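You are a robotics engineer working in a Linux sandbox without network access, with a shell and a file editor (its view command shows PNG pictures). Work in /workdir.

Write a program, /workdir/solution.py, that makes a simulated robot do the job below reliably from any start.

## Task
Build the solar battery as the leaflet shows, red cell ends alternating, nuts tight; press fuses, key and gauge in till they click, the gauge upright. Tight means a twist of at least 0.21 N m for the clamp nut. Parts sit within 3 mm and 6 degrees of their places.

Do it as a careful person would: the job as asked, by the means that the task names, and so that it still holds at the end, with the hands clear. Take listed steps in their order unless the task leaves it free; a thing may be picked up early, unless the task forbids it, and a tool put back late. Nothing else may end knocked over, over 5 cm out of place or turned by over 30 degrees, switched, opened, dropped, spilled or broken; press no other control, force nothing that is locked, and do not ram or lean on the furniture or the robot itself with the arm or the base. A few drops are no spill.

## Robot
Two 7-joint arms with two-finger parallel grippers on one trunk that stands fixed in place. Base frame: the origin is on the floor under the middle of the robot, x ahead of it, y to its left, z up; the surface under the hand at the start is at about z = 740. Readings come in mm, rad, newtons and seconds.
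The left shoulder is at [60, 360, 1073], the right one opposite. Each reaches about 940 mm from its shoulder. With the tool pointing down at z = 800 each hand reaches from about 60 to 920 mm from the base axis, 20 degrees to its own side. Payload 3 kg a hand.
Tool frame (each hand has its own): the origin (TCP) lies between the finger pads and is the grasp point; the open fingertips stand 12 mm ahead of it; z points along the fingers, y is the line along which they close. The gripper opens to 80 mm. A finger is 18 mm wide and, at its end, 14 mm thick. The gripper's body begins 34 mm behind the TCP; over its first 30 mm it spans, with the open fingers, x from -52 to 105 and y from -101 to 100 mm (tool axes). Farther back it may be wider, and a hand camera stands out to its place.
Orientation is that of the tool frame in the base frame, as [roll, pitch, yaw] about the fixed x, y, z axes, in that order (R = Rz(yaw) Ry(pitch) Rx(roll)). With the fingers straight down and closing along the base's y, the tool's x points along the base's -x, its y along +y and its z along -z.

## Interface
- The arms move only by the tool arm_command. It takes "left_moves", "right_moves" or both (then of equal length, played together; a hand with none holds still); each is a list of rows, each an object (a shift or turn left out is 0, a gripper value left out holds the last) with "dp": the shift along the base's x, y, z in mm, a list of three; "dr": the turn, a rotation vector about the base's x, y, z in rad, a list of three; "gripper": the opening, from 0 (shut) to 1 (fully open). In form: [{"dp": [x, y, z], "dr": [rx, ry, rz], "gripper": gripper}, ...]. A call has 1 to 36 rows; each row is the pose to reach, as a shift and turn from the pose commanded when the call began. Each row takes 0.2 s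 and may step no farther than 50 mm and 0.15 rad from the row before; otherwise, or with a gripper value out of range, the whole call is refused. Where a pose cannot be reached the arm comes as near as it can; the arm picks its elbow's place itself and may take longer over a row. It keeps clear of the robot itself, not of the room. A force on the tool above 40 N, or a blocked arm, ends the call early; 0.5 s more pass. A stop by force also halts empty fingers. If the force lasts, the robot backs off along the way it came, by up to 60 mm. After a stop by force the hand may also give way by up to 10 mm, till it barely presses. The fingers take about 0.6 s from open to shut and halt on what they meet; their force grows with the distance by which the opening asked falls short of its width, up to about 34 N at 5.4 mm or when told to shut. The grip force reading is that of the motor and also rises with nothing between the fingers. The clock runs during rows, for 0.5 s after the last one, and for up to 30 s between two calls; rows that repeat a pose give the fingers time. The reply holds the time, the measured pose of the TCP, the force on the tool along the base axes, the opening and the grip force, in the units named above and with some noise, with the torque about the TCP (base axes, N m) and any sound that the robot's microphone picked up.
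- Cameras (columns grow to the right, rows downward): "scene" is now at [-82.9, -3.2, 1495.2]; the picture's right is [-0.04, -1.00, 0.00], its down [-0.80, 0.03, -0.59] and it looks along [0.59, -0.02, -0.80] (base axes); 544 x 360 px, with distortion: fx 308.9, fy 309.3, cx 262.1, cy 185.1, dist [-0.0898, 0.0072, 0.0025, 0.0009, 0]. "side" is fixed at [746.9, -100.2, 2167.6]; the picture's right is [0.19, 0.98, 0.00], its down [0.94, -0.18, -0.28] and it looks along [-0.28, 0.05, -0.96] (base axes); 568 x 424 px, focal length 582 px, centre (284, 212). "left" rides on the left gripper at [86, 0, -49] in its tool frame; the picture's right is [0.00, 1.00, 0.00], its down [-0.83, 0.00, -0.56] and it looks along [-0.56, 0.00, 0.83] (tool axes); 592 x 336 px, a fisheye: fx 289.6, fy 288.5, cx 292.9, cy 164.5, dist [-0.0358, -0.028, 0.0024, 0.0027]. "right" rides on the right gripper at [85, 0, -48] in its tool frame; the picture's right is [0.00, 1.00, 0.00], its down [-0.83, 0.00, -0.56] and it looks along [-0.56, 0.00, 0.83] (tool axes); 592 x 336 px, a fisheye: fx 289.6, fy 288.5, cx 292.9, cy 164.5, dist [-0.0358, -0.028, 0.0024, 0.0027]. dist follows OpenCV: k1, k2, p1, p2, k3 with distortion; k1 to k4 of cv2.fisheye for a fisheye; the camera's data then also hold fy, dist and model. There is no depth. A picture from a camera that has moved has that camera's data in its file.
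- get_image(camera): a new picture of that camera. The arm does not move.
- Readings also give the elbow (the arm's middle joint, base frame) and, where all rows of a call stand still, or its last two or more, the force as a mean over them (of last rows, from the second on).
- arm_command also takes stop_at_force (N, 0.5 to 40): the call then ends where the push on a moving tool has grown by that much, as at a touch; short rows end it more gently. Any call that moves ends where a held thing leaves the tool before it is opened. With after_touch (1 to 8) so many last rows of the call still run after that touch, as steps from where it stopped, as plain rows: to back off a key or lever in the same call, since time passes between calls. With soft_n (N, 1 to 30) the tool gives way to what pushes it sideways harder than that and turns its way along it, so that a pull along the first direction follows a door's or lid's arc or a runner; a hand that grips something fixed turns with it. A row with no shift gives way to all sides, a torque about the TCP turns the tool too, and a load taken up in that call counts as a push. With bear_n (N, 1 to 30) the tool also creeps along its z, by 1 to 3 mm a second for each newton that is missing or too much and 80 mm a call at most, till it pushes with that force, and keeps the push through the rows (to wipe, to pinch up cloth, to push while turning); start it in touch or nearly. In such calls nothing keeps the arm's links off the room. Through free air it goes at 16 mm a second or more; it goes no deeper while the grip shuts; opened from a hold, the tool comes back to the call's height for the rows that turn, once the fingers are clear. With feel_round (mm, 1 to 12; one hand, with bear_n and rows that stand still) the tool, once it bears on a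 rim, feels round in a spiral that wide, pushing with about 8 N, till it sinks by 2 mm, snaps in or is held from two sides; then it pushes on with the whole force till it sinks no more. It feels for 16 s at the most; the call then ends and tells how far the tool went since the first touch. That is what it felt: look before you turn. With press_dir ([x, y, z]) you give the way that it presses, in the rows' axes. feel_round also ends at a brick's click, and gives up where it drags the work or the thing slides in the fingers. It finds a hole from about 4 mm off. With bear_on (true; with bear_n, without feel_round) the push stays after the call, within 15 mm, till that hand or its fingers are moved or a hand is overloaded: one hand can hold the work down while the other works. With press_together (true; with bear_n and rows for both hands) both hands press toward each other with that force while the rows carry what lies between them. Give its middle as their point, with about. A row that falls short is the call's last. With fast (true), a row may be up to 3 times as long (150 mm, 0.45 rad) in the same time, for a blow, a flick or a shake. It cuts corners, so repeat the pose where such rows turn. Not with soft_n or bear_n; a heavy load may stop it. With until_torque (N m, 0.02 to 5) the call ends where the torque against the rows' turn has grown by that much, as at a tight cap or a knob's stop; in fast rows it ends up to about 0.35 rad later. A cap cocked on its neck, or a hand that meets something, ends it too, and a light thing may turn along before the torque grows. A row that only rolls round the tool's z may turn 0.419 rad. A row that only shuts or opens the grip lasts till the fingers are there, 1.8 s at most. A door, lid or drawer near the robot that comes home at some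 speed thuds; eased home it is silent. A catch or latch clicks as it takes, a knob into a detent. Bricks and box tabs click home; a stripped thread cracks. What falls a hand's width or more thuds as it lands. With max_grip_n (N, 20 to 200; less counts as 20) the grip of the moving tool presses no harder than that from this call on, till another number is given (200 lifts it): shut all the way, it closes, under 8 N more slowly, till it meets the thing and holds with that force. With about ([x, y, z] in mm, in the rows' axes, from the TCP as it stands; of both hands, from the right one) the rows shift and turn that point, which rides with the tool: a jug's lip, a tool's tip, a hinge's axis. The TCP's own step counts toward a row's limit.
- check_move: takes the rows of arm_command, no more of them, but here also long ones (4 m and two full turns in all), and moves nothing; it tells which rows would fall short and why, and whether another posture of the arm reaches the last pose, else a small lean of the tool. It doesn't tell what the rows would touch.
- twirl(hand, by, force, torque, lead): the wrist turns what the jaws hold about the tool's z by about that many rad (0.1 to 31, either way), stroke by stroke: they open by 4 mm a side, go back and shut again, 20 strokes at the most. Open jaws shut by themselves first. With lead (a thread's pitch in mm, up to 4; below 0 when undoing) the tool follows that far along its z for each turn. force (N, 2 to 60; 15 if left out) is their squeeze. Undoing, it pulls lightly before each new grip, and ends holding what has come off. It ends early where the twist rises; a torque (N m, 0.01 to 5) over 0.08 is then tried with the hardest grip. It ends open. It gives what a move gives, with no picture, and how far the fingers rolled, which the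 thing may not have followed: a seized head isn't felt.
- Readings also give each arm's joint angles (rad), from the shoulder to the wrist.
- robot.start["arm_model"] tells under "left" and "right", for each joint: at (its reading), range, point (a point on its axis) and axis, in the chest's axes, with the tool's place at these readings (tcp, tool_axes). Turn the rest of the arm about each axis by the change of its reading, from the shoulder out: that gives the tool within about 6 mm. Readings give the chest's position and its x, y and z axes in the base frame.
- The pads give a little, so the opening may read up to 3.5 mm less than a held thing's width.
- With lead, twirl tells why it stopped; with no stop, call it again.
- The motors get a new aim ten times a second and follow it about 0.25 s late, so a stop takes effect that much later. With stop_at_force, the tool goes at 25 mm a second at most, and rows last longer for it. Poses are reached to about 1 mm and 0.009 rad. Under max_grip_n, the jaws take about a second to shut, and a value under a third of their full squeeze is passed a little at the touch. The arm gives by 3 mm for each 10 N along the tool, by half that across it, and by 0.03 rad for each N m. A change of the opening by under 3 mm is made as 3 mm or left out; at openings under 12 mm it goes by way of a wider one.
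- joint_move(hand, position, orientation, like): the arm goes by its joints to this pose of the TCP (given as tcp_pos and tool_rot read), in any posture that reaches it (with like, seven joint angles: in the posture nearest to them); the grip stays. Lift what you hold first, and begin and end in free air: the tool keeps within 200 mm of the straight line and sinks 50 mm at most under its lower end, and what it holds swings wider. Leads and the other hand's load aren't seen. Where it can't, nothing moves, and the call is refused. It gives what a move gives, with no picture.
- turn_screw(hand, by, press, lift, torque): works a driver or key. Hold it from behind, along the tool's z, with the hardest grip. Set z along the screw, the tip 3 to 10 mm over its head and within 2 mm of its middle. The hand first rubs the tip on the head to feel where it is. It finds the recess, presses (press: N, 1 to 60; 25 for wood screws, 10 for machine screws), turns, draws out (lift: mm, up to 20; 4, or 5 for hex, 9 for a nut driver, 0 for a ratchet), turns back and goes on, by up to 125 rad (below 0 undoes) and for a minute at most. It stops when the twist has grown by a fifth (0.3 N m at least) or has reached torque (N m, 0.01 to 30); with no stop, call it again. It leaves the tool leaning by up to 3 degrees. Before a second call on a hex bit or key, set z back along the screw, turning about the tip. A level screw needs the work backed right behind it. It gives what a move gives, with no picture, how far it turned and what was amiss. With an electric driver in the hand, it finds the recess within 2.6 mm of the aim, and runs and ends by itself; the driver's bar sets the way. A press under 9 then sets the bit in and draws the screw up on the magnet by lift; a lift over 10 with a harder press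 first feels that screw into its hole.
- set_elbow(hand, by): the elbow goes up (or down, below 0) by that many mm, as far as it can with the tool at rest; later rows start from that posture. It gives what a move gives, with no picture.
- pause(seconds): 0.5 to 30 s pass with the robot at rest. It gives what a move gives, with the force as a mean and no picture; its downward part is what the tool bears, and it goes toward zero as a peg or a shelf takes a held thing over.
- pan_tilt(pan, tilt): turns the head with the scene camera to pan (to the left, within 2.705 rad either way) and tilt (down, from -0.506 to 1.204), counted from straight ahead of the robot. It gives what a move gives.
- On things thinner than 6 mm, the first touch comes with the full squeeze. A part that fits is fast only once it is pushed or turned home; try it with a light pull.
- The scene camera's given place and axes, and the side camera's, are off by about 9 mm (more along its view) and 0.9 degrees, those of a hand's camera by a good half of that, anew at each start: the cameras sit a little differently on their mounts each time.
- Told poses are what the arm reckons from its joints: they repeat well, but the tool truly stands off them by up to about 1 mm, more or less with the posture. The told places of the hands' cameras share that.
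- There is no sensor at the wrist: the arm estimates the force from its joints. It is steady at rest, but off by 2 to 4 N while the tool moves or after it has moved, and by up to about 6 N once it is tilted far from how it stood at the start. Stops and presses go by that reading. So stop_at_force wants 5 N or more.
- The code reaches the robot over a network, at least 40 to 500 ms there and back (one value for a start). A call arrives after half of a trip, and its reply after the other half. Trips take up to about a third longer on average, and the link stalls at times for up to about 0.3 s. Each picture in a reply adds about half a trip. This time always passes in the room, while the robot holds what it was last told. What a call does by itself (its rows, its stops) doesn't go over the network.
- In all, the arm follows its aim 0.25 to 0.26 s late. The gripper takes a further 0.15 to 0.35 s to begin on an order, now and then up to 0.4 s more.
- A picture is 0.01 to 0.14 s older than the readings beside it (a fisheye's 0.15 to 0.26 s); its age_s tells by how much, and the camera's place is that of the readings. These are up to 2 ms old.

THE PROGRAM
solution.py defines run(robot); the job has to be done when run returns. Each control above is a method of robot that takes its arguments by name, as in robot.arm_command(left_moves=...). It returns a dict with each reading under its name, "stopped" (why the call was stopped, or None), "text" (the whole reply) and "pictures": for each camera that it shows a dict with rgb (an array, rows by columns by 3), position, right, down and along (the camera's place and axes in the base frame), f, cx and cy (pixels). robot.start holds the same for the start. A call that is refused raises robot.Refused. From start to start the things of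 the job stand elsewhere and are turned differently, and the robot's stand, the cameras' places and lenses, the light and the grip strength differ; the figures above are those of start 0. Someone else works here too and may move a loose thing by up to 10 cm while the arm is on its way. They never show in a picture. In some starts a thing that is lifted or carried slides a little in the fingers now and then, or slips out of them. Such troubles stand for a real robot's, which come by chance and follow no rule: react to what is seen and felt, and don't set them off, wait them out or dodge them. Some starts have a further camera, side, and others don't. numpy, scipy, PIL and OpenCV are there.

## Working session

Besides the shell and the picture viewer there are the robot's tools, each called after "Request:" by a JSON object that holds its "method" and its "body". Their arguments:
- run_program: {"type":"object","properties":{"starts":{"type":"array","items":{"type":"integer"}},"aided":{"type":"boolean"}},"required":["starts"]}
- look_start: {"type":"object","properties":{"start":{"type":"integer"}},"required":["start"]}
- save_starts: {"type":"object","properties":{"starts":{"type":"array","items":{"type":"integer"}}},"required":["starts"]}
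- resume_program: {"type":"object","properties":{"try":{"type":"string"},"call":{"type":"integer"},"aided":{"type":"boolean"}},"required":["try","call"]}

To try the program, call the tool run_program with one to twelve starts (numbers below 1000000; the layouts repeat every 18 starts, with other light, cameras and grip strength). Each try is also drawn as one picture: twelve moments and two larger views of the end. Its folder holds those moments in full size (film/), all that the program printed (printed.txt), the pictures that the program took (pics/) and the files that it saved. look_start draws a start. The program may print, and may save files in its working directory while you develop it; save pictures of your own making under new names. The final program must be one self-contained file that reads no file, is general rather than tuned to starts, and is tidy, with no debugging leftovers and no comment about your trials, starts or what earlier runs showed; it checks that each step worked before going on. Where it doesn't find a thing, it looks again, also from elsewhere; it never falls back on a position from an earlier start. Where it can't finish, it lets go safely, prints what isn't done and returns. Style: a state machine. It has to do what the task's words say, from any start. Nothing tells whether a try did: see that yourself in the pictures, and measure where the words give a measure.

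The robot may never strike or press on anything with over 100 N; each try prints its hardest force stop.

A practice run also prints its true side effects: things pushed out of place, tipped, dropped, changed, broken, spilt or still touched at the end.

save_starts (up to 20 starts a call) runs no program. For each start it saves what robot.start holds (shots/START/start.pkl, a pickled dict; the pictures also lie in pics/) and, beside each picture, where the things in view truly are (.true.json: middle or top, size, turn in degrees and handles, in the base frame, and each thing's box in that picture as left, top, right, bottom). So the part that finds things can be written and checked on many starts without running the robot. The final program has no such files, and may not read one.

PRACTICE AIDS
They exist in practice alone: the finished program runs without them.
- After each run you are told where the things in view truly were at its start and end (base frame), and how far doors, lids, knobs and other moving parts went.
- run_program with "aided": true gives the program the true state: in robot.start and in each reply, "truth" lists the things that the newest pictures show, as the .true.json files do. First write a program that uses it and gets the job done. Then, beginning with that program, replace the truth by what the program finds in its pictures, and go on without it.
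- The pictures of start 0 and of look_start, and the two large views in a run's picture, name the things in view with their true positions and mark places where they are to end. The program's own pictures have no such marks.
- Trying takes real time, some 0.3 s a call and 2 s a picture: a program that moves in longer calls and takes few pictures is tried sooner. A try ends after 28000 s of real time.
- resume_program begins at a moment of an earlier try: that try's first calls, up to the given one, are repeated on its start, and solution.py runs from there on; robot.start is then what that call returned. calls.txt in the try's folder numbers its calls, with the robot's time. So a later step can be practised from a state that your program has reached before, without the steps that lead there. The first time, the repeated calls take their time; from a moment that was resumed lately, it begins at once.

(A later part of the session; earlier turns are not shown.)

```bash
cd /workdir && cat src/j_job.py
```

```text
# ---------------------------------------------------------------- the job

SURVEY_SPOTS = [(-200, 400), (-40, 400), (130, 400), (130, 140), (-40, 140), (-200, 140)]
CASE_VIEWS = [(290, 0.9, 0.55), (290, 0.0, 0.7), (270, -1.2, 0.35), (250, -2.5, 0.2)]
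HEAD_TURNS = [(0.0, 0.9), (0.0, 1.1), (0.3, 0.9), (-0.3, 0.9), (0.0, 0.7)]
NEAR = Leeway((6, 6, 2), (0.01, 0.01, 0.15))
UNSTEADY = Leeway((4, 4, 4), (0.05, 0.05, 0.05))
SIGHTED = Leeway((4, 4, 2), (0.004, 0.004, 0.03))
MOST_TROUBLES, MOST_PLANS = 8, 20
ENDINGS = {"rest": "in place", "click": "in place and clicked", "screw": "in place and tight"}
SEATED_TWIST, LAST_TURN = 0.25, 0.26


class Job(Mover):
    """The state machine. Each state is a method that returns the next one.

    views are those of the work in hand. lost are the things that have to be looked for, as they were last known.
    case_checked tells whether the case has been looked for since a part was last taken up or let go.
    rounds counts how often each arm has looked over the table.
    """

    def __init__(self, robot):
        super().__init__(robot)
        self.steps, self.views, self.lost = leaflet_steps(), [], []
        self.step = self.steps[0]
        self.plan = self.on_table = None
        self.case_checked, self.rounds = False, Counter()

    def run(self, state):
        """Goes from state to state. Whatever fails in one, a move or a reckoning, leads to recovery."""
        while state:
            try:
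                state = state()
            except (Trouble, self.robot.Refused, ArithmeticError, LookupError, ValueError) as trouble:
                print(f"{self.step.shape.name}: {trouble}")
                self.step.troubles += 1
                beyond = self.step.troubles - MOST_TROUBLES
                state = self.recover if beyond < 3 else self.give_up if beyond == 3 else None
        left = [step.shape.name for step in self.steps if not step.part]
        print("not done: " + ", ".join(left) if left else "the battery is built")

    # ------------------------------------------------------------ knowing where things are

    def find_case(self):
        picture = self.robot.start["pictures"]["scene"]
        if self.step.troubles:
            for arm in self.arms:
                self.park(arm, 250)
            pan, tilt = HEAD_TURNS[(self.step.troubles - 1) % len(HEAD_TURNS)]
            self.robot.pan_tilt(pan=pan, tilt=tilt)
            picture = self.robot.get_image(camera="scene")["pictures"]["scene"]
        T = find_case(View(picture, Lens()))
        if T is None:
            raise Trouble("the case is not to be seen")
        self.case = Thing(CASE, pose([*T[:2, 3], TABLE_Z], rot(Z * heading(T))))
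        behind = Shape("room for the leaflet", [box(300, 600, (0, 4), "white")], step=10)
        self.things = [self.case, Thing(behind, self.case.T @ pose([225, 0, 130], LEAFLET.rests[0]))]
        return self.survey

    def look_over_table(self, arm):
        """Views of the table on the arm's side, from other sides each time."""
        yaws = np.roll([0, -0.5 * arm.side, 0.5 * arm.side], self.rounds[arm])
        self.rounds[arm] += 1
        views = [self.look_at(arm, apply(self.case.T, [x, arm.side * y, 0]), 300, yaws, (0.15, 0.35, 0.55, 0.75))
                 for x, y in SURVEY_SPOTS]
        return [view for view in views if view]

    def survey(self):
        views = []
        for arm in self.arms:
            own = self.look_over_table(arm)
            own += [self.look_at(arm, apply(self.case.T, [-40, 0, 35]), distance, arm.side * yaw * np.array([1, 0.8, 0.6]),
                                 (lean, lean + 0.2, lean - 0.2)) for distance, yaw, lean in CASE_VIEWS]
            own = [view for view in own if view]
            self.case.T = calibrate_on_case(arm.lens, own[-7:])
            views += own
        self.case.T = fit(CASE, shifted(self.case.T, Z * (TABLE_Z - self.case.T[2, 3])), views, STANDING, reaches=(3, 2, 1.5))
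        chart = Chart(views, [self.case, find_leaflet(views, self.case)])
        chart.find([PRESSURE_PLATE, FULL_RACK, BLOCK] + [CELL] * 4)
        chart.find([LINK] * 3 + [GAUGE, KEY, NUT, NUT, *FUSES.values()])
        chart.find(list(TERMINALS.values()))
        self.things, self.on_table = chart.things, chart.on_table & ~chart.clutter()
        for thing in list(self.things):
            if thing.shape is FULL_RACK:
                thing.shape = RACK
                self.things += [Thing(INSULATOR, thing.T @ pose([0, y, RACK_FLOOR])) for y in RACK_Y]
        self.discover(views)
        self.look_again(views, self.missing)
        return self.choose

    def look_again(self, views, is_amiss):
        for arm in self.arms:
            if is_amiss():
                views += self.look_over_table(arm)
                self.discover(views)

    def missing(self):
        wanted = Counter([RACK, BLOCK] + [step.shape for step in self.steps])
        return list((wanted - Counter(thing.shape for thing in self.things)).elements())

    def discover(self, views):
        """Adds the missing things that the views show, however they lie, and those that these have pushed away."""
        for _ in range(2):
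            wanted, step = self.missing(), self.step
            if not (views and wanted):
                break
            chart = Chart(views, self.things, self.on_table)
            chart.find([shape for shape in wanted if not shape.grips])
            guesses = [Thing(step.shape, self.case.T @ T, fitted=True) for T in step.outcomes()]
            chart.find_again([shape for shape in wanted if shape.grips], self.lost + guesses)
            pushed = [thing for thing in self.things if thing not in chart.things]
            self.things = [thing if thing in self.things else replace(thing, fitted=False) for thing in chart.things]
            self.lost = [thing for thing in self.lost + pushed if thing.shape in self.missing()]
            if not pushed:
                break
        for thing in (thing for thing in self.things if not thing.fixed):
            others = self.around(thing)
            thing.T = oriented(thing, best_views(views, apply(thing.T, thing.shape.high * Z), others, 4), others)

    def lose(self, thing):
        self.things.remove(thing)
        self.lost.append(thing)

    def look_round(self, spot, arm):
        """Views of a spot from three sides."""
        turn = (0.0, 0.5, -0.5)[self.step.troubles % 3]
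        views = [self.look_at(arm, spot, 270, yaw + turn + np.array([0, 0.4, -0.4]), (0.45, 0.25, 0.05))
                 for yaw in (-1.3, 0, 1.3)]
        return [view for view in views if view]

    def search(self):
        views = []
        for thing in self.lost:
            if thing in self.lost:
                level = level_at(thing.middle, self.around())
                spot = np.r_[thing.middle[:2], min(thing.middle[2], level + thing.shape.radius)]
                views += self.look_round(spot, min(self.arms, key=lambda arm: abs(length((spot - arm.pivots[0])[:2]) - 480)))
                if self.case_in_view(views)[1]:
                    self.refit_case(views)
                self.discover(views)
        self.look_again(views, lambda: self.lost or self.step.shape in self.missing())
        if self.step.shape in self.missing():
            raise Trouble("it is nowhere to be seen")
        self.lost = []
        return self.choose

    def refit_case(self, views):
        """Finds in the views where the case stands now. What is fitted to it has gone along."""
        fitted = [thing for thing in self.things if thing.fitted]
        loose, found = self.around(self.case, *fitted), []
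        for guess in [self.case, *Chart(views, loose, self.on_table).standing(CASE, 1)] if views else ():
            others = loose + [Thing(thing.shape, guess.T @ inv(self.case.T) @ thing.T) for thing in fitted]
            found.append(judged(CASE, fit(CASE, guess.T, views, STANDING, others), views, others))
        best = max(found, key=lambda case: case.quality, default=self.case)
        note("follow", pose_error(CASE, best.T, self.case.T), [round(case.quality, 2) for case in found])
        if best.quality > 0.5:
            move = best.T @ inv(self.case.T)
            for thing in [self.case, *fitted]:
                thing.T = move @ thing.T

    def follow_case(self):
        """Looks at the case and the step's place from farther off and from several sides."""
        arm, place = self.plan.holds[-1].arm, inv(self.case.T) @ self.plan.target
        views = self.look_round((self.case.middle + self.plan.target[:3, 3]) / 2, arm)
        self.refit_case(views)
        self.plan.target, self.views, self.case_checked = self.case.T @ place, self.views + views, True
        return self.carry if arm.held else self.check

    def sighted(self, part, leeway, least=0.5):
        """Fits the part to the views. Tells whether the newest ones bear it out."""
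        others, found = self.around(part), []
        for turn in (0, -0.16, 0.16):
            T = fit(part.shape, turned(part.T, Z * turn, part.middle), self.views, leeway, others, (6, 5, 4, 3, 2, 2, 1.5))
            found.append((judged(part.shape, T, self.views[-2:], others).quality - 0.2 * abs(turn), T))
        quality, T = max(found, key=lambda candidate: candidate[0])
        shown = len(edge_points(self.views[-1], part.shape, T, others)[0]) > 30
        if quality < least or (shown and judged(part.shape, T, self.views[-1:], others).quality < 0.7 * least):
            return False
        part.T = dial_upward(T, self.views, others) if part.shape is GAUGE and part in self.around() and part.upright else T
        return True

    def sight(self, arm, part, leeway, least=0.5):
        """Takes another view of a part before the hand goes on to it, and sees that its neighbours are where they were."""
        self.views.append(self.look(arm))
        gone = [] if self.step.troubles > 1 else [
            thing for thing in self.around(part) if not thing.fixed and length(thing.middle - arm.T[:3, 3]) < 280
            and is_gone(thing, self.views[-1], self.around(thing))]
        for thing in gone:
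            self.lose(thing)
        if gone or not self.sighted(part, leeway, least):
            raise Trouble(f"the {(gone or [part])[0].shape.name} is not where it was")

    def watch(self, arm):
        """Looks how the part sits in the hand. Returns the view."""
        part, view = arm.held, self.look(arm)
        if arm.has_lost():
            raise Trouble(f"the {part.shape.name} has slipped out of the hand")
        part.T = in_fingers(part, arm.T, view)
        arm.in_hand = inv(arm.T) @ part.T
        return view

    def case_in_view(self, views):
        """The case's pose as the views show it, and whether they fail to bear that out."""
        others = [thing for thing in self.things if thing is not self.case]
        frame = fit(CASE, self.case.T, views, SIGHTED, others, (5, 4, 3, 2, 2, 1.5))
        match, count = edge_match(CASE, frame, views, others)
        note("case", pose_error(CASE, frame, self.case.T)[:3], match, count)
        return frame, match < 0.36 and count > 120

    def seat(self):
        """The step's place, as the views show it."""
        frame = self.case_in_view(self.views)[0]
        seat = frame @ inv(self.case.T) @ self.plan.target
        if self.step.shape is LINK or self.step.shape in TERMINALS.values():
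            posts = []
            for cell in (thing for thing in self.things if thing.shape is CELL):
                if abs(apply(inv(self.case.T), cell.middle)[1] - self.step.place[1, 3]) < 33:
                    T = fit(CELL, frame @ inv(self.case.T) @ cell.T, self.views, Leeway((1, 1, 1), (0.01, 0.01, 0.02)),
                            [thing for thing in self.things if thing is not cell], (4, 3, 2, 2, 1.5))
                    both = apply(T, [(x, 0, WASHER_TOP) for x in (-POST_X, POST_X)])
                    posts.append(both[length(both - seat[:3, 3]).argmin()])
            seat = pose(np.mean(posts, 0), seat[:3, :3])
        return seat

    def at_place(self, shape, T):
        """Whether a thing of this shape and pose is the step's part, at or over its place."""
        return shape is self.step.shape and length((T - self.case.T @ self.step.place)[:2, 3]) < 4

    # ------------------------------------------------------------ taking a part

    def choose(self):
        todo = [step for step in self.steps if not step.part]
        if not todo or todo[0].troubles >= MOST_TROUBLES or todo[0].plans >= MOST_PLANS:
            return self.finish
        self.step, self.plan = todo[0], None
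        if self.lost or self.step.shape in self.missing():
            return self.search
        for part in (thing for thing in self.things if thing.shape.grips):
            part.T = shifted(part.T, Z * max(0.0, TABLE_Z - foot_of(part)))
        self.step.plans += 1
        cautions = range(min(2 * (self.step.bumps + self.step.troubles // 2), MOST_CAUTION), -1, -2)
        self.plan = next(filter(None, (next_plan(self.arms, self.things, self.step, self.case, self.on_table, caution)
                                       for caution in cautions)), None)
        if not self.plan:
            self.lose(next(thing for thing in self.things if thing.shape is self.step.shape and not thing.fitted))
            raise Trouble("no hand can take it to its place")
        return self.approach

    def widest(self, arm, T, width, least=LEAST_PLAY):
        """How far the fingers can open round the plan's part where it has this width."""
        plays = [play for play in (9, 6, 4) if self.room_for(arm, T, width + 2 * play, self.plan.part) >= 1]
        return min(width + 2 * max([least, *plays]), FULL_OPENING)

    def approach(self):
        part, hold = self.plan.part, self.plan.holds[0]
        planned, self.views = part.T, []
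        opening = self.widest(hold.arm, part.T @ hold.grip.T, hold.grip.width)
        if not self.go(hold.arm, [shifted(part.T @ hold.grip.T, Z * up) for up in (HOVER, 150, 190)], opening):
            raise Trouble(f"there is no way to the {part.shape.name}")
        self.sight(hold.arm, part, NEAR)
        part.T = oriented(part, self.views, self.around(part))
        off = pose_error(part.shape, part.T, planned)
        if length(off[:3]) > 6 or length(off[3:]) > 0.2:
            return self.choose
        return self.drag if self.plan.dragged else self.grasp

    def drag(self):
        part, hold = self.plan.part, self.plan.holds[0]
        arm, start = hold.arm, part.T @ hold.grip.T
        arm.line(shifted(start, Z * 20), hold.grip.width)
        if not arm.touch(shifted(start, -Z * 8), 6, 2) or arm.T[2, 3] > start[2, 3] + 6:
            raise Trouble(f"the fingertips did not come to bear on the {part.shape.name}")
        end = shifted(arm.T, (self.plan.target - part.T)[:3, 3] * [1, 1, 0])
        arm.play([arm.T] * 3 + between(arm.T, end, shift=8) + [end], bear_n=12, press_dir=[0, 0, -1])
        arm.line(shifted(arm.T, Z * 75), shift=20)
        part.T = self.plan.target
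        self.lose(part)
        return self.choose

    def close_in(self, hold, part, leeway, lowest):
        """Lets the open hand down round a part, looking at it on the way, and shuts the fingers."""
        arm, grip = hold.arm, hold.grip
        arm.line(shifted(part.T @ grip.T, Z * 40))
        self.sight(arm, part, leeway)
        goal = part.T @ grip.T
        goal[2, 3] = max(goal[2, 3], lowest)
        arm.line(shifted(goal, Z * 32))
        if arm.touch(goal, 8, 4.5):
            if arm.T[2, 3] > goal[2, 3] + 1.5:
                self.step.bumps += 1
                raise Trouble(f"the {arm.name} hand met something on its way to the {part.shape.name}")
            arm.line(shifted(goal, Z * 1.5))
        self.sight(arm, part, leeway, 0.3)
        arm.grip = grip
        arm.fingers(0)
        if arm.has_lost() or arm.opening > grip.width + 1.5:
            raise Trouble(f"the fingers did not close on the {part.shape.name}")
        arm.held, arm.in_hand = part, squared(inv(arm.T) @ part.T, grip)
        part.T, self.case_checked = arm.T @ arm.in_hand, False

    def grasp(self):
        part, hold = self.plan.part, self.plan.holds[0]
        level = max(TABLE_Z, foot_of(part))
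        self.close_in(hold, part, NEAR, (part.T @ hold.grip.T)[2, 3] + level - foot_of(part) - 0.5)
        if self.step.ending == "screw" and self.at_place(part.shape, part.T):
            return self.tighten
        self.watch(hold.arm)
        hold.arm.line(shifted(hold.arm.T, Z * HOVER), shift=25)
        return self.hand_over if len(self.plan.holds) > 1 else self.carry

    def hand_over(self):
        part, (first, second) = self.plan.part, self.plan.holds
        giver, taker, self.views = first.arm, second.arm, []
        if not self.go(giver, [self.plan.meeting @ inv(giver.in_hand)]):
            raise Trouble("there is no way to the meeting place")
        self.watch(giver)
        goal = part.T @ second.grip.T
        if not self.go(taker, [shifted(goal, Z * 90)], self.widest(taker, goal, second.grip.width, 5)):
            raise Trouble("there is no way to the meeting place")
        self.sight(taker, part, UNSTEADY)
        self.close_in(second, part, UNSTEADY, TABLE_Z)
        giver.let_go(first.grip.width + 10)
        giver.line(giver.T @ pose(-Z * 70), shift=20)
        self.watch(taker)
        self.park(giver, giver.side * self.case.T[1, 3] + 120)
        return self.carry

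    # ------------------------------------------------------------ setting it down

    def carry(self):
        arm, part = self.plan.holds[-1].arm, self.plan.part
        fitting = self.at_place(part.shape, self.plan.target)
        goal = shifted(self.plan.target @ inv(arm.in_hand), Z * self.step.entry * fitting)
        if not self.go(arm, [shifted(goal, Z * up) for up in (70, HOVER, 150)]):
            raise Trouble(f"there is no way to the place of the {part.shape.name}")
        self.views = [self.watch(arm)]
        if not fitting:
            return self.put_down
        in_doubt = self.step.troubles > 1 or self.case_in_view(self.views)[1]
        return self.follow_case if in_doubt and not self.case_checked else self.insert

    def put_down(self):
        arm, part = self.plan.holds[-1].arm, self.plan.part
        goal = self.plan.target @ inv(arm.in_hand)
        arm.line(shifted(goal, Z * 30), shift=25)
        if not arm.touch(shifted(goal, Z * 8), 6, 4.5):
            arm.touch(shifted(goal, -Z * 6), 6, 1.5)
        self.release(arm)
        part.T = shifted(self.plan.target, (part.T - self.plan.target)[:3, 3] * [1, 1, 0])
        if self.plan.holds[-1].grip.rough or self.step.troubles or not self.sighted(part, NEAR, 0.6):
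            self.lose(part)
        return self.choose

    def release(self, arm):
        """Lets go and rises, with a view from down there and one from above."""
        arm.held, self.case_checked = None, False
        arm.let_go(self.widest(arm, arm.T, arm.grip.width))
        self.views = [self.look(arm)]
        arm.line(shifted(arm.T, Z * 75), shift=20)
        self.views.append(self.look(arm))

    def insert(self):
        arm, step = self.plan.holds[-1].arm, self.step
        arm.line(shifted(self.seat() @ inv(arm.in_hand), Z * (step.entry + 18)), shift=25)
        self.views.append(self.watch(arm))
        goal, clicks = self.seat() @ inv(arm.in_hand), arm.clicks
        if clearance(goal, arm.opening, self.around()) < -2:
            raise Trouble("the hand has no room as the part sits in it now")

        def height():
            return arm.T[2, 3] - goal[2, 3]

        arm.line(shifted(goal, Z * (step.entry + 6)))
        arm.touch(shifted(goal, -Z * 8), 7, 2)
        note("sunk", arm.T[:3, 3] - goal[:3, 3], arm.force)
        # Where the pressure plate hangs on one rod alone, its middle is only half as high.
        rim = step.entry / 2 if step.shape is PRESSURE_PLATE else step.entry
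        if height() > rim - 4 and arm.clicks == clicks:
            arm.press(10, 3, feel_round=3 + min(step.troubles, 2))
            note("felt", arm.T[:3, 3] - goal[:3, 3], arm.force)
            if height() > rim - 3 and arm.clicks == clicks:
                raise Trouble("it does not go in")
        if step.ending == "screw":
            return self.tighten
        if step.ending == "click" or height() > 4:
            arm.press(28 if step.ending == "click" else 12)
            note("pressed", arm.T[:3, 3] - goal[:3, 3], arm.force)
        if step.ending == "click" and arm.clicks == clicks:
            raise Trouble("it does not click")
        in_doubt = step.ending == "rest" and height() > 4 or (step.shape is INSULATOR and arm.grip.width < 10)
        self.release(arm)
        return self.follow_case if in_doubt else self.check

    def tighten(self):
        """Runs the nut down till it has twice been felt to bear, and then gives it a last turn with the hardest grip."""
        arm, nut = self.plan.holds[-1].arm, self.plan.part
        centre = np.r_[arm.T[:2, 3], (self.plan.target @ inv(arm.in_hand))[2, 3] + 2.5]
        arm.held, nut.T, stops = None, self.plan.target, 0
        for _ in range(7):
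            stops += arm.twirl(22, SEATED_TWIST)
            note("twirl", stops, arm.T[:3, 3] - centre)
            arm.line(pose(centre, rot(Z * yaw_and_tilt(arm.unwound(LAST_TURN + 0.3))[0]) @ DOWN))
            if stops == 2:
                arm.wring(LAST_TURN)
                self.release(arm)
                return self.check
        raise Trouble("it does not come tight")

    def fault(self):
        """What the views show to be wrong with the part that was just fitted, or None."""
        shape, others, seat = self.step.shape, self.around(self.plan.part), self.seat()
        T = fit(shape, seat, self.views, Leeway((3, 3, 3), (0.05, 0.05, 0.05)), others)
        if shape is GAUGE:
            T = dial_upward(T, self.views, others)
        off, quality = pose_error(shape, T, seat), judged(shape, T, self.views, others).quality
        belied = any(covered > 1000 and good[0] < 0.45 * covered
                     for good, covered in (colour_match(shape, T, [view], others) for view in self.views if shape.radius > 40))
        note("check", off[:3], np.degrees(off[3:]).round(1), quality, "BELIED" * belied)
        least = 0.65 if shape is PRESSURE_PLATE else 0.42
        if belied or quality < least or np.any(np.abs(off) > [3.5, 3.5, 3.5, 0.11, 0.11, 0.09]):
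            return "it does not sit in its place"
        if shape is INSULATOR and any(juts_out(Thing(shape, T), view, others) > 0.2 for view in self.views[-3:]):
            return "it stands cocked in its slot"
        if shape.folds == 1 and judged(shape, T @ HALF_TURN, self.views, others).quality > quality:
            return "it is the wrong way round"
        return None

    def check(self):
        """A part that seems amiss gets a second look before it is taken out again."""
        if fault := self.fault():
            if not self.case_checked:
                return self.follow_case
            raise Trouble(fault)
        self.step.part = part = self.plan.part
        part.T, part.fitted = self.plan.target, True
        print(f"{part.shape.name}: {ENDINGS[self.step.ending]}")
        return self.choose

    # ------------------------------------------------------------ when something went wrong

    def recover(self):
        """Frees the hands. A part that is still held is put down, any other one is looked for."""
        plan, self.plan = self.plan, None
        if plan:
            self.step.setbacks.update(hold.grip for hold in plan.holds)
        for arm in self.arms:
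            if arm.grip and (not arm.held or arm.has_lost()):
                arm.let_go(max(arm.opening, arm.grip.width + 6))
        if plan and plan.part in self.around():
            self.lose(plan.part)
        for arm in sorted(self.arms, key=lambda arm: arm.T[2, 2]):
            self.draw_back(arm)
        for arm in self.arms:
            if arm.held:
                self.plan = Planner(self.arms, self.around(), Counter()).unload(arm, self.on_table, 2 * (self.step.troubles - 1))
                return self.carry
        return self.find_case if self.on_table is None else self.choose

    def draw_back(self, arm):
        """Takes the hand up out of tight places, or back if it lies level."""
        way = Z if arm.T[2, 2] < -0.7 else -arm.T[:3, 2]
        tight = self.room_for(arm, arm.T, arm.opening) < FAR
        goal = self.cruising(arm, shifted(arm.unwound(0.15), 70 * way * tight), 0)
        if not np.allclose(goal, arm.T):
            arm.line(goal, shift=20)

    def give_up(self):
        """Sets down what is still held right where the hand is."""
        for arm in self.arms:
            if arm.held:
                arm.touch(shifted(arm.T, Z * (TABLE_Z - 5 - foot_of(arm.held))), 6, 5)
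                arm.let_go(arm.grip.width + 8)
                arm.play(between(arm.T, shifted(arm.T, Z * 100), shift=20))
        return self.finish

    def finish(self):
        for arm in self.arms:
            self.park(arm, 100)


def squared(in_hand, grip):
    """A part's pose in the hand once the pads have turned it square and pushed it to the middle."""
    in_hand = turned(in_hand, swing(in_hand[:3, :3] @ grip.T[:3, 1], Y), apply(in_hand, grip.T[:3, 3]))
    return shifted(in_hand, -Y * apply(in_hand, grip.T[:3, 3])[1])


def run(robot):
    job = Job(robot)
    job.run(job.find_case)
```

```bash
cd /workdir && cat src/i_plan.py
```

```text
# ---------------------------------------------------------------- the leaflet's steps, and how to hold each part

HALF_TURN = pose(axes=rot(Z * PI))


@dataclass(eq=False)
class Step:
    """A part's place in the case's frame. entry is the height over that place at which it meets its rim or post."""
    shape: Shape
    place: np.ndarray
    entry: float
    ending: str = "rest"
    part: Thing = None
    troubles: int = 0
    bumps: int = 0
    plans: int = 0
    setbacks: Counter = field(default_factory=Counter)

    def twins(self):
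        """The turns about the upright that leave the step done."""
        count = 1 if self.shape is GAUGE else self.shape.folds or 12
        return [pose(axes=rot(Z * 2 * PI * k / count)) for k in range(count)]

    def outcomes(self):
        """The poses in which the part may be left at its place: rightly, turned round, or hanging on one rod's top."""
        hanging = [pose(Z * self.entry / 2, rot(X * self.entry / (2 * y))) for y in ROD_Y if self.shape is PRESSURE_PLATE]
        return [self.place @ T for T in (np.eye(4), HALF_TURN, *hanging)]


def leaflet_steps():
    washer = FLOOR + WASHER_TOP
    return [
        *[Step(FUSES[colour], pose([SOCKET_X, y, DECK - 12]), 12, "click") for colour, y in FUSE_Y.items()],
        Step(KEY, pose([SOCKET_X, KEY_Y, DECK - 16]), 16, "click"),
        Step(GAUGE, pose([SOCKET_X, GAUGE_Y, DECK - 14]), 14, "click"),
        *[Step(INSULATOR, pose([0, y, FLOOR]), 40 - FLOOR) for y in SLOT_Y],
        *[Step(CELL, pose([0, y, FLOOR], rot(Z * PI * k)), 40 - FLOOR) for k, y in enumerate(POCKET_Y)],
        *[Step(LINK, pose([POST_X * (-1) ** k, y, washer]), 10) for k, y in enumerate(SLOT_Y)],
        Step(TERMINALS["red"], pose([-POST_X, POCKET_Y[0], washer]), 10),
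        Step(TERMINALS["black"], pose([-POST_X, POCKET_Y[3], washer]), 10),
        Step(PRESSURE_PLATE, pose([0, 0, SHOULDER]), ROD_TOP - SHOULDER),
        *[Step(NUT, pose([0, y, SHOULDER + 12]), ROD_TOP - SHOULDER - 12, "screw") for y in ROD_Y]]


@dataclass
class Hold:
    arm: Arm
    grip: Grip
    cost: float


@dataclass
class Plan:
    """The holds through which a part goes on its way to the target, and its pose as it passes from hand to hand.

    A part that is dragged is not gripped: the fingertips bear on its top.
    """
    part: Thing
    holds: list
    target: np.ndarray
    meeting: np.ndarray = None
    dragged: bool = False

    @property
    def cost(self):
        return sum(hold.cost for hold in self.holds) + HANDOVER_COST * (len(self.holds) - 1)


LEAST_PLAY, HANDOVER_COST, SETBACK_COST, HANDOVER_Z, HOVER = 2.5, 12.0, 8.0, 1075.0, 110.0
LEAST_OUTREACH, MOST_CAUTION = 305.0, 4


class Planner:
    """Chooses the arms and grips for taking a part to a target. things are all that stands about, but for the part.

    setbacks counts how often each grip has failed. caution is the extra room that the hand needs where it lifts the part,
    and keeps the wrist farther from the shoulder too.
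    """

    def __init__(self, arms, things, setbacks, caution=0.0):
        self.arms, self.things, self.setbacks, self.caution, self.known = arms, things, setbacks, caution, {}

    def crowding(self, T, width, spare=0.0):
        """The cost of letting the hand down to a pose; infinite if it doesn't fit."""
        key = (*np.round(T[:3].ravel(), 2) + 0.0, width)
            room = FAR if T[2, 2] < -0.8 else -FAR
            for up in (0, 60):
                if room >= 0:
                    room = min(room, clearance(shifted(T, Z * up), width + 2 * LEAST_PLAY, self.things))
            self.known[key] = room
        return max(0.0, 6 - self.known[key]) ** 2 / 5 if self.known[key] >= spare else math.inf

    def reaches(self, arm, T):
        """Whether the arm gets down to a pose from over it."""
        key = (*np.round(T[:3].ravel(), 2) + 0.0, arm)
            rise = max(HOVER, CRUISE_Z + 30 - T[2, 3])
            easy = stretch(arm, T) < 12 and length(outreach(arm, T)[0]) > LEAST_OUTREACH + 6 * self.caution
            course = arm.course(*arm.ready, shifted(T, Z * rise)) if easy else None
            joints = arm.follow(course[1], [shifted(T, Z * rise / 2), T]) if course else None
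            self.known[key] = joints is not None and wrist_clearance(arm, joints, self.things) >= 0

    def holds(self, T, grips, spare=0.0):
        """The holds that have room at a part in this pose, the cheapest first."""
        options = [(self.crowding(T @ grip.T, grip.width, spare), grip) for grip in grips]
        return sorted((Hold(arm, grip, cost + grip.cost / 2 + SETBACK_COST * self.setbacks[grip] + stretch(arm, T @ grip.T))
                       for cost, grip in options if cost < math.inf for arm in self.arms), key=lambda hold: hold.cost)

    def lifts(self, part, most):
        """The holds in reach that lift the part: first its own grips, then rough ones."""
        for rough in (False, True):
            holds = self.holds(part.T, pinches(part) if rough else part.shape.grips, self.caution)
            holds = (hold for hold in holds if not rough or clearance(part.T @ hold.grip.T, hold.grip.width + 8, [part]) >= 0)
            yield list(itertools.islice((hold for hold in holds if self.reaches(hold.arm, part.T @ hold.grip.T)), most))

    def ease(self, part):
        """2 if one of its own grips lifts the part, 1 if only a rough one does, else 0."""
        return next((2 - k for k, lifts in enumerate(self.lifts(part, 1)) if lifts), 0)

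    def plan(self, part, targets):
        """The cheapest plan that is in reach, or None."""
        lifts, plans = self.holds(part.T, part.shape.grips, self.caution), []
        for target in targets:
            for first, last in itertools.product(lifts, self.holds(target, part.shape.grips)):
                if first.arm is last.arm and first.grip is last.grip:
                    plans.append(Plan(part, [replace(first, cost=first.cost + last.cost)], target))
                elif first.arm is not last.arm and abs(first.grip.approach @ last.grip.approach) < 0.1:
                    plans.append(Plan(part, [first, last], target))
        return next(filter(self.works, sorted(plans, key=lambda plan: plan.cost)), None)

    def works(self, plan):
        """Tells whether the arms can follow the plan, and fills in where they meet."""
        first, last = plan.holds[0], plan.holds[-1]
        if not (self.reaches(first.arm, plan.part.T @ first.grip.T) and self.reaches(last.arm, plan.target @ last.grip.T)):
            return False
        plan.meeting = self.meeting(first, last) if first is not last and can_pass(first.grip, last.grip) else None
        return first is last or plan.meeting is not None

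    def meeting(self, giver, taker):
        """A pose of the part in which the giver holds it from the side and the taker comes from above, or None."""
        hanging = pose(axes=taker.grip.hanging)
        side = hanging @ giver.grip.T
        for x, bearing in itertools.product((430, 500, 370), (1.2, 0.8, 1.57, 0.4)):
            turn = -giver.arm.side * bearing - math.atan2(side[1, 2], side[0, 2])
            T = pose([x, 0, HANDOVER_Z - side[2, 3]], rot(Z * turn)) @ hanging
            if giver.arm.course(*giver.arm.ready, T @ giver.grip.T) and self.reaches(taker.arm, T @ taker.grip.T):
                return T
        return None

    def shift(self, part, lifts, target):
        """The cheapest plan by which one of these holds takes the part to the target, or None."""
        holds = [replace(hold, cost=hold.cost + stretch(hold.arm, target @ hold.grip.T) + crowding) for hold in lifts
                 if (crowding := self.crowding(shifted(target, 2 * Z) @ hold.grip.T, hold.grip.width)) < math.inf]
        return next(filter(self.works, (Plan(part, [hold], target) for hold in sorted(holds, key=lambda hold: hold.cost))), None)

    def aside(self, part, on_table, wanted=lambda T: True):
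        """A plan that takes the part to an open place on the table that is wanted there, or None."""
        for lifts in filter(None, self.lifts(part, 16)):
            plans = filter(None, (self.shift(part, lifts, T) for T in open_places(part, self.things, on_table)))
            if plan := next((plan for plan in itertools.islice(plans, 32) if wanted(plan.target)), None):
                return plan
        return None

    def dragging(self, part, on_table, case):
        """A plan that drags a part that lies too tightly for any grip to the nearest place where its own grips fit, or None.

        It is not dragged in a way in which it might topple.
        """
        careful = Planner(self.arms, self.things, self.setbacks, MOST_CAUTION)
        ways = [rot(Z * (heading(case.T) + turn)) @ X for turn in np.arange(16) * PI / 8]
        extents, holds = np.ptp(apply(part.T, part.shape.hull) @ np.transpose(ways), axis=0), self.holds(part.T, bearings(part))
        ways = [(way, holds) for way, extent in zip(ways, extents) if top_of(part) - foot_of(part) < max(30, 0.6 * extent)]
        for distance in range(15, 271, 15):
            ways = [(way, [hold for hold in holds
                           if self.crowding(shifted(part.T, distance * way) @ hold.grip.T, hold.grip.width) < math.inf])
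                    for way, holds in ways if holds and can_slide(part, distance * way, self.things, on_table)]
            for way, holds in ways if distance % 30 == 0 else ():
                plans = (Plan(part, [hold], shifted(part.T, distance * way), dragged=True) for hold in holds)
                if (plan := next(filter(self.works, plans), None)) and all(
                        next(careful.lifts(Thing(part.shape, shifted(plan.target, -short * way)), 1)) for short in (15, 0)):
                    return plan
        return None

    def turning(self, part, on_table):
        """A plan that lays a part that is upside down on its side, or sets one on its side upright; None if there is none."""
        rest = next(rest for rest in part.shape.rests if (abs(rest[2, 2]) < 0.5 if part.upside_down else rest[2, 2] > 0.9))
        return self.plan(part, open_places(Thing(part.shape, pose(part.T[:3, 3], rest)), self.things, on_table, 8))

    def unload(self, arm, on_table, skip):
        """A plan that sets what the arm holds down on an open place, not on the first so many if there are more."""
        hanging = Thing(arm.held.shape, pose(arm.held.T[:3, 3], arm.grip.hanging))
        places = (T for T in open_places(hanging, self.things, on_table)
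                  if self.crowding(T @ inv(arm.in_hand), arm.grip.width) < math.inf and self.reaches(arm, T @ inv(arm.in_hand)))
        if not (places := list(itertools.islice(places, skip + 1))):
            raise Trouble(f"there is no room to put the {arm.held.shape.name} down")
        return Plan(arm.held, [Hold(arm, arm.grip, 0)], places[-1])


@cache
def can_pass(first, second):
    """Whether a second hand can come down on a part that a first one holds, and the first one draw back."""
    ways = itertools.chain(
        ((first.T, first.width, shifted(second.T, -second.approach * up), second.width + 8) for up in (0, 15, 35)),
        ((first.T @ pose(-Z * back), first.width + 8, second.T, second.width) for back in (0, 15, 35)))
    return all(hands_clearance(*way) >= 0 for way in ways)


def pinches(part):
    """Rough grips across a part's outline, whichever way it lies, where it doesn't taper between the pads.

    They come from above, and on a part that lies aslant also from halfway to its slant.
    """
    axes = part.T[:3, :3].T * np.sign(part.T[2, :3])[:, None]
    slant, found = swing(Z, axes[axes[:, 2].argmax()]), []
    tilts = [0 * slant] + [slant / 2] * int(length(slant) > 0.15)
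    for tilt, turn, offset in itertools.product(tilts, np.arange(12) * PI / 12, (0, -4, 4)):
        frame = pose(part.middle, rot(tilt) @ rot(Z * turn))
        to_part, points = inv(part.T) @ frame, apply(inv(frame) @ part.T, part.shape.hull)
        _, side, height = points[np.abs(points[:, 0] - offset) < 10].T
        for level in np.arange(max(height.min() + 1.5, height.max() - 34), height.max() - 4, 5):
            spanned, on_pads = side[height > level - 1], side[(height > level + 2.5) & (height < level + 18)]
            if len(on_pads) and (width := np.ptp(spanned)) < min(FULL_OPENING - 4, np.ptp(on_pads) + 2):
                tips = apply(to_part, [offset, spanned.min() + width / 2, level])
                cost = width / 2 + abs(offset) + 2 * (level - height.min())
                found += [replace(grip, rough=True)
                          for grip in grips(tips, to_part[:3, 1], -to_part[:3, 2], width, (0.2, 0.4, 0.6), cost)]
    return found


def bearings(part):
    """The ways in which the fingertips can bear on the top of a part, near its middle."""
    spots = part.middle + lattice((-10, 0, 10), (-10, 0, 10), [0])
    spots[:, 2] = level_at(spots, [part])
    return [grip for spot, turn in itertools.product(spots[spots[:, 2] > part.middle[2]], np.arange(8) * PI / 8)
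            for grip in grips(apply(inv(part.T), spot), (rot(Z * turn) @ Y) @ part.T[:3, :3], -part.T[2, :3], 8,
                              (0.15, 0.3, 0.5), length((spot - part.middle)[:2]) / 2)]


def can_slide(part, way, things, on_table):
    """Whether the part, shifted so, is on the table and no deeper in any of the things than it seems to be now."""
    there = Thing(part.shape, shifted(part.T, way))
    cells = np.rint((apply(there.T, part.shape.hull)[:, :2] - [CHART_X[0], CHART_Y[0]]) / CHART_STEP).T
    return (ndimage.map_coordinates(on_table.reshape(len(CHART_X), -1), cells, order=0).all()
            and all(things_gap(there, thing) > min(2, things_gap(part, thing)) - 1 for thing in things))


def outreach(arm, T):
    """The level ways to the wrist from the arm's own shoulder and from the other one."""
    return T[:2, 3] - 200 * T[:2, 2] - arm.pivots[0, :2] * [[1, 1], [1, -1]]


def stretch(arm, T):
    """The cost of a tool pose for an arm: far out, close to a shoulder, over on the other side, or with the wrist wound."""
    out, across = outreach(arm, T)
    wound = abs(wrap(yaw_and_tilt(T)[0] - math.atan2(out[1], out[0]) + 0.75 * arm.side))
    beyond = [(340 - length(out)) / 35, (340 - length(across)) / 20, (-arm.side * T[1, 3] - 150) / 80, wound - 1.6]
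    return ((length(out) - 520) / 170) ** 2 + np.sum(np.maximum(beyond, 0) ** 2)


def open_places(part, things, on_table, count=120):
    """Poses on the table for the part, lying as it does now: the roomiest and nearest first."""
    grid = lattice(CHART_X, CHART_Y, [TABLE_Z])
    room = ndimage.distance_transform_edt(on_table.reshape(len(CHART_X), -1)).ravel() * CHART_STEP - 10
    for thing in things:
        outline = cKDTree(apply(thing.T, thinned(thing.shape.hull, 1500))[:, :2])
        keep_off = 60 if thing.shape is CASE else 30 * (top_of(thing) > TABLE_Z + 45)
        room = np.minimum(room, outline.query(grid[:, :2], distance_upper_bound=160)[0] - keep_off)
    room = room.reshape(len(CHART_X), -1)
    spots, places = lattice(np.arange(260, 760, 20), np.arange(-600, 700, 20)), []
    effort = length(spots - part.middle[:2]) / 30 + length(spots - [450, 0]) / 25
    for turn in np.arange(-3, 5) * PI / 4 - wrap(4 * heading(part.T)) / 4 * part.upright:
        T = resting(part.shape, rot(Z * turn) @ part.T[:3, :3], np.zeros(3), TABLE_Z)
        cells = (spots[:, None] + apply(T, thinned(part.shape.hull, 80))[:, :2] - grid[0, :2]) / CHART_STEP
        least = ndimage.map_coordinates(room, np.moveaxis(cells, -1, 0), order=1).min(1)
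        merit = np.where(least > 8, np.minimum(least, 45) - effort - abs(turn), -np.inf)
        while merit.max() > -np.inf:
            places.append((merit.max(), shifted(T, [*spots[merit.argmax()], 0])))
            merit[length(spots - spots[merit.argmax()]) < 70] = -np.inf
    return [T for _, T in sorted(places, key=lambda place: -place[0])[:count]]


def next_plan(arms, things, step, case, on_table, caution):
    """The plan for the step, or else one that moves a part aside to make it possible; None if neither."""
    loose = [thing for thing in things if thing.shape.grips and not thing.fitted]
    targets = [case.T @ step.place @ twin for twin in step.twins()]

    def planner(*without, more=()):
        return Planner(arms, [thing for thing in things if thing not in without] + list(more), step.setbacks, caution)

    def freeing(part, blockers, wanted=lambda T: True):
        """Moves the part aside, or else the nearest of the things that may be in its way, or else drags it out."""
        plan = planner(part).aside(part, on_table, wanted)
        near = sorted((thing for thing in blockers if thing is not part),
                      key=lambda thing: things_gap(thing, part) + length(thing.middle - part.middle))
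        if not plan and not planner(part).ease(part):
            for k, blocker in enumerate(near[:4]):
                if planner(part, *near[:k + 1]).ease(part):
                    plan = freeing(blocker, near)
                    break
            return plan or planner(part).dragging(part, on_table, case)
        return plan

    ghost = Thing(step.shape, targets[0])
    on_place = [thing for thing in loose
                if any(things_gap(thing, Thing(step.shape, shifted(ghost.T, Z * up))) < 0 for up in (0, 10, 20, 40))]
    if on_place and max(on_place, key=top_of).shape is not step.shape:
        return freeing(max(on_place, key=top_of), loose)
    for later in loose:
        if later.shape is not step.shape and length(later.middle - ghost.middle) < later.shape.radius + 170:
            ease = planner(*loose, more=[ghost]).ease(later)
            if ease < 2 and ease < planner(*loose).ease(later) and (plan := freeing(later, loose)):
                return plan

    def onward(own, part):
        """A hand-over gives a quarter turn, and a gauge has to show its dial before it is taken to its place."""
        if part.upside_down or (part.shape is GAUGE and not part.upright):
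            return own.turning(part, on_table)
        return own.plan(part, targets)

    parts = [max(on_place, key=top_of)] if on_place else [thing for thing in loose if thing.shape is step.shape]
    plans = [plan for part in parts if (plan := onward(planner(part), part))]
    if plans:
        return min(plans, key=lambda plan: plan.cost)
    for part in parts:
        own = planner(part)
        if plan := freeing(part, loose, lambda T: onward(own, Thing(part.shape, T))):
            return plan
    near = sorted((thing for thing in loose if length(thing.middle - ghost.middle) < 170), key=top_of, reverse=True)
    if any(onward(planner(part, *near), part) for part in parts):
        for blocker in near:
            if plan := freeing(blocker, loose, lambda T: length((T - ghost.T)[:2, 3]) > 190):
                return plan
    return next(filter(None, (freeing(part, loose) for part in parts)), None)
```

```bash
cd /workdir && export OMP_NUM_THREADS=1 OPENBLAS_NUM_THREADS=1 && python3 build.py dev snap=025_start87:580 && cat build.py && ls runs | tail -30
```

```text
"""build.py [dev] [snap=RUN:CALL] [stop=N] [extra.py]"""
import glob,sys,pickle,base64,zlib
src=''.join(open(f).read() for f in sorted(glob.glob('/workdir/src/*.py')))
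if 'dev' not in sys.argv: src=__import__('re').sub(r'(?m)^ *note\(.*\)\n','',src)
for a in sys.argv[1:]:
    if a=='dev': src+=open('/workdir/devrun.py').read()
    elif a.startswith('snap='):
        run,n=a[5:].split(':'); d=pickle.load(open(glob.glob(f'/workdir/runs/{run}*/rec.pkl')[0],'rb'))['snaps'][int(n)]
        src+='\nSNAP=%r\n'%base64.b64encode(zlib.compress(pickle.dumps(d))).decode()
    elif a.startswith('stop='): src+='\nSTOP_AFTER=%s\n'%a[5:]
    else: src+=open(a).read()
open('/workdir/solution.py','w').write(src)
compile(src,'solution.py','exec')
024_start89
025_start79
025_start80
025_start83
025_start85
025_start87
025_start89
025_start90
025_start91
025_start92
025_start93
025_start94
025_start95
026_start92
027_start92
028_start92
029_start92
030_start100
030_start101
030_start102
030_start103
030_start104
030_start105
030_start106
030_start107
030_start96
030_start97
030_start98
030_start99
032_start101
```

Request:
{"method": "resume_program", "body": {"try": "025_start87", "call": 580}}

```text
start 87: the program ran to its end; ended at 1596 s after 59 calls; force stops 0; side effects: none; picture: runs/033_start87/film.png
truly, at the start (base frame, mm): battery cell middle [461.0, 344.0, 798.0], turned 41.0 degrees; battery cell middle [413.0, 424.0, 798.0], turned 171.0 degrees; battery cell middle [650.0, 230.0, 798.0], turned -85.0 degrees; battery cell middle [573.0, 309.0, 798.0], turned -166.0 degrees; insulating plate middle [460.0, 215.0, 782.0], turned -84.0 degrees; copper link middle [308.0, -16.0, 749.0], turned -174.0 degrees; insulating plate middle [465.0, 171.0, 782.0], turned -84.0 degrees; copper link middle [609.0, -84.0, 749.0], turned 51.0 degrees; insulating plate middle [470.0, 126.0, 782.0], turned -84.0 degrees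; copper link middle [677.0, -479.0, 749.0], turned 4.0 degrees; red terminal middle [279.0, -96.0, 761.0], turned -47.0 degrees; black terminal middle [335.0, -243.0, 761.0], turned 141.0 degrees; pressure plate middle [294.0, 180.0, 746.0], turned -80.0 degrees; clamp nut middle [334.0, -469.0, 748.0], turned 127.0 degrees; clamp nut middle [631.0, -212.0, 748.0], turned -143.0 degrees; red fuse middle [411.0, -264.0, 744.0], turned 47.0 degrees
truly, at the end (base frame, mm): battery cell middle [519.0, -116.0, 806.0], turned 90.0 degrees; battery cell middle [520.0, -27.0, 806.0], turned 89.0 degrees; battery cell middle [519.0, -71.0, 806.0], turned -91.0 degrees; battery cell middle [520.0, 17.0, 806.0], turned -90.0 degrees; insulating plate middle [520.0, -50.0, 785.0], turned -90.0 degrees; copper link middle [535.0, -5.0, 865.0], turned -90.0 degrees; insulating plate middle [520.0, -6.0, 785.0], turned -90.0 degrees; copper link middle [533.0, -95.0, 865.0], turned 89.0 degrees; insulating plate middle [519.0, -94.0, 785.0], turned -90.0 degrees; copper link middle [505.0, -49.0, 865.0], turned 89.0 degrees; red terminal middle [505.0, 16.0, 877.0], turned -47.0 degrees; black terminal middle [504.0, -116.0, 877.0], turned -159.0 degrees; pressure plate middle [520.0, -51.0, 881.0], turned -91.0 degrees; clamp nut middle [519.0, -160.0, 896.0], turned 93.0 degrees; clamp nut middle [520.0, 60.0, 896.0], turned -175.0 degrees; red fuse middle [440.0, 48.0, 777.0], turned -90.0 degrees
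the battery is built
calls 639 cpu 8 done 20 troubles []
```

View /workdir/runs/033_start87/film.png

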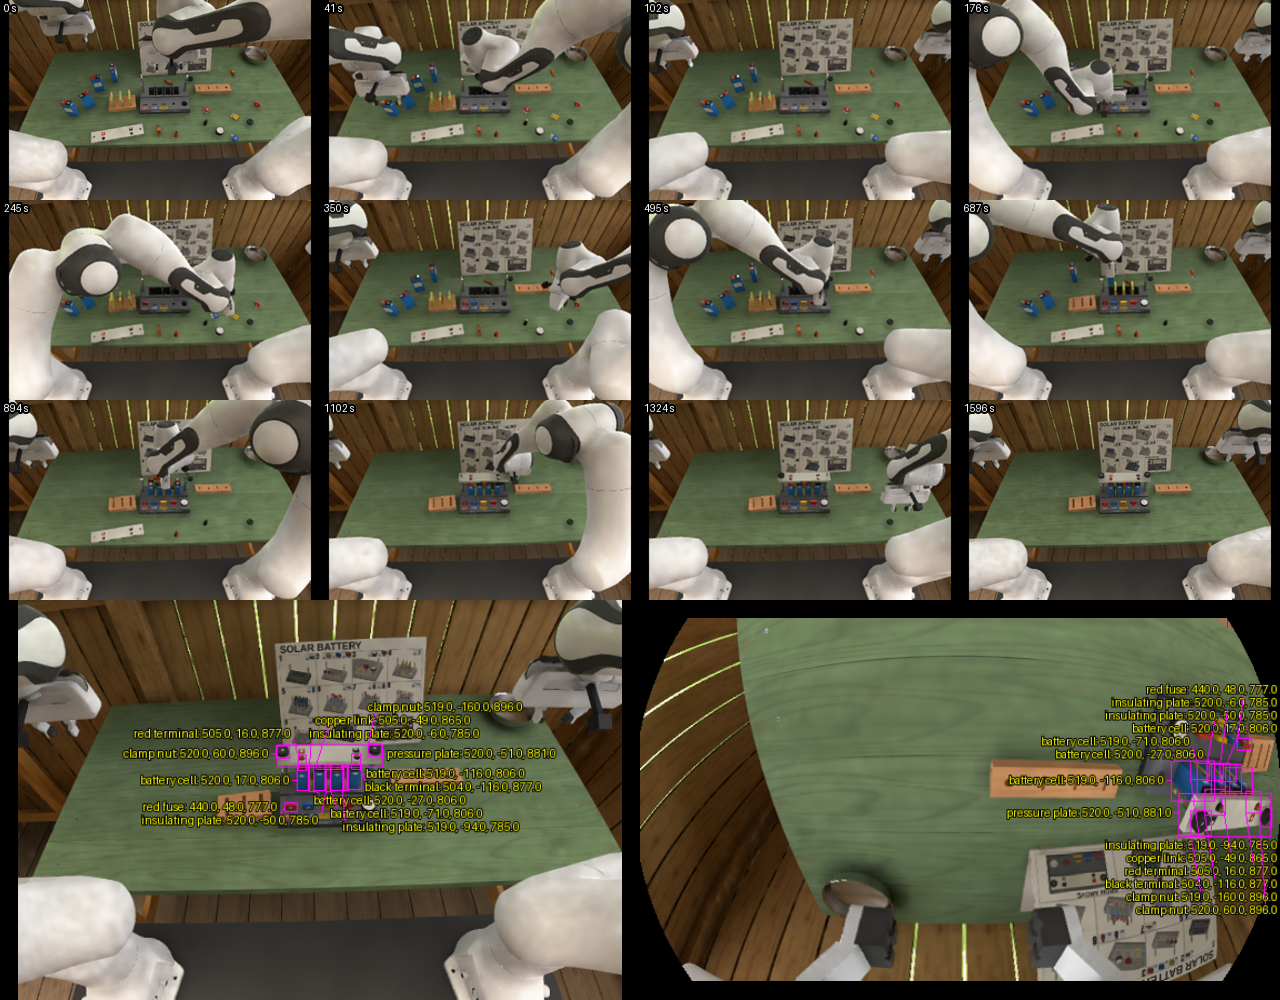

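```bash
cd /workdir && cat runs/033_start87/log.txt | cut -c1-200 | tail -50; cat runs/033_start87/printed.txt
```

```text
@580 nut at [ 335. -469.  749.] right w30 p[ 1. -0. 16.] z[-0.39  0.   -0.92] rough to [ 380. -300.  740.] yaw -0.0 cpu 4
    sight 582 [-0.7 -0.5  0.5] [0. 0. 0.] 0.82 
    sight 584 [ 0.1 -0.2 -0.3] [0. 0. 0.] 0.81 
    sight 587 [ 0.2 -0.1 -0.6] [ 0.1 -0.2 -0. ] 0.83 
    in hand 589 [ 0.1 -0.1  0. ] roll 0.0 0.82 -0.37 
    in hand 592 [0. 0. 0.] roll 0.0 0.83 -0.34 
    case [-0.96  0.06  1.1 ] 0.72 767
    FOUND nut [ 380. -300.  748.] up [-0. -0.  1.] 0.9
@605 nut at [ 380. -300.  749.] right w30 p[ 0.  0. 17.] z[ 0.  0. -1.] to [ 520. -160.  887.] yaw -0.0 cpu 6
    sight 607 [-0.   0.3 -0.1] [ 0. -0. -0.] 0.84 
    sight 609 [ 0.2 -0.3 -0.5] [-0.  -0.2  0.1] 0.84 
    sight 612 [ 0.2  0.1 -0.2] [ 0.3 -0.3  0.3] 0.84 
    in hand 614 [-0.3 -0.1 -0. ] roll 0.0 0.83 -0.4 
    in hand 617 [-0.  0. -0.] roll 0.0 0.85 -0.39 
    case [0.53 1.   0.02] 0.78 237
    case [0.53 1.   0.02] 0.78 237
    in hand 619 [ 0. -0. -0.] roll 0.0 0.82 -0.36 
    case [ 0.47  0.86 -0.4 ] 0.77 493
    sunk [ 0.02 -0.27  8.14] [-1.5 -0.9  1.5]
      [622] twirl: fingers rolled: 17.104 | strokes: 6
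    twirl 0 [-0.7  0.1  0.4]
      [624] twirl: fingers rolled: 15.882 | strokes: 6
    twirl 0 [-1.2  0.2 -2.6]
      [626] twirl: fingers rolled: 4.712 | strokes: 4 | stopped: the twist at the wrist rose to the torque asked for
    twirl 1 [-1.2 -0.3 -1. ]
      [628] twirl: fingers rolled: 0.017 | strokes: 2 | stopped: the twist at the wrist rose to the torque asked for
    twirl 2 [-1.2 -0.1  0.1]
    case [0.14 0.38 0.93] 0.68 704
    check [-0.05  0.09 -0.92] [ 0.7  0.9 -0. ] 0.83 
the battery is built
calls 639 cpu 8 done 20 troubles []
the battery is built
calls 639 cpu 8 done 20 troubles []
```

```bash
cd /workdir && export OMP_NUM_THREADS=1 OPENBLAS_NUM_THREADS=1 && python3 build.py dev && (timeout 500 python3 smoke.py 3 2>&1 | tail -4 | cut -c1-200) ; cat smoke.py | head -50
```

```text
@496 nut at [ 689. -207.  749.] right w30 p[ 0.  0. 17.] z[ 0.  0. -1.] to [570.  -9. 886.] yaw 0.0 cpu 21
the battery is built
calls 524 cpu 21 done 20 troubles []
start 3 calls 333 rows 2511
"""runs the built solution on the kinematic mock, with the survey's result taken from tmp/things{k}.pkl"""
import sys,pickle,os,numpy as np
from mock import Mock
G={'__name__':'solution'}; import types; mod=types.ModuleType('solution'); sys.modules['solution']=mod; G=mod.__dict__
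exec(compile(open('/workdir/solution.py').read(),'solution.py','exec'),G); G['OFFLINE']=True; globals().update({k:v for k,v in G.items() if not k.startswith('__')})
G['fit']=lambda shape,T,*a,**k:T
G['dial_upward']=lambda T,*a:T
G['note']=lambda *a:None
G['judged']=lambda s,T,*a:Thing(s,T,quality=0.9)
def _discover(j,views): j.things+=j.lost; j.lost=[]
Job.discover=_discover
G['edge_match']=lambda *a:(0.8,500)
G['juts_out']=lambda *a:0; G['is_gone']=lambda *a:False; G['oriented']=lambda t,*a:t.T
G['in_fingers']=lambda part,*a:part.T
G['colour_match']=lambda *a,**k:(np.array([100.0]),100.0)
for k in map(int,sys.argv[1:]):
    m=Mock(k,G); by={s.name:s for s in _ALL}
    def survey(j):
        th=[Thing(by[n],T) for n,T,q in pickle.load(open(f'tmp/things{k}.pkl','rb'))]; r=[t for t in th if t.shape is FULL_RACK][0]; r.shape=RACK
        j.things=th+[Thing(INSULATOR,r.T@pose([0,y,RACK_FLOOR])) for y in RACK_Y]; j.case=th[0]; m.job=j
        g=lattice(CHART_X,CHART_Y); j.on_table=(g[:,0]>240)&(g[:,0]<950)&(g[:,1]>-600)&(g[:,1]<700)
        return j.choose
    Job.survey=survey
    if G['SNAP']:
        d=pickle.loads(G['_zl'].decompress(G['_b64'].b64decode(G['SNAP'])))
        for n,e in zip(('right','left'),d['arms']):
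            a=m.arms[n]; a.T,a.joints=e['T'],e['joints']; m.state.update({n+'_tcp_pos':a.T[:3,3].tolist(),n+'_tool_rot':Rotation.from_matrix(a.T[:3,:3]).as_euler('xyz').tolist(),n+'_joint angles':a.joints.tolist(),n+'_grip_width':e['opening']})
        def rs(j,d,f=restore): f(j,d); m.job=j
        G['restore']=rs
    run(m); print('start',k,'calls',m.calls,'rows',m.rows)
```

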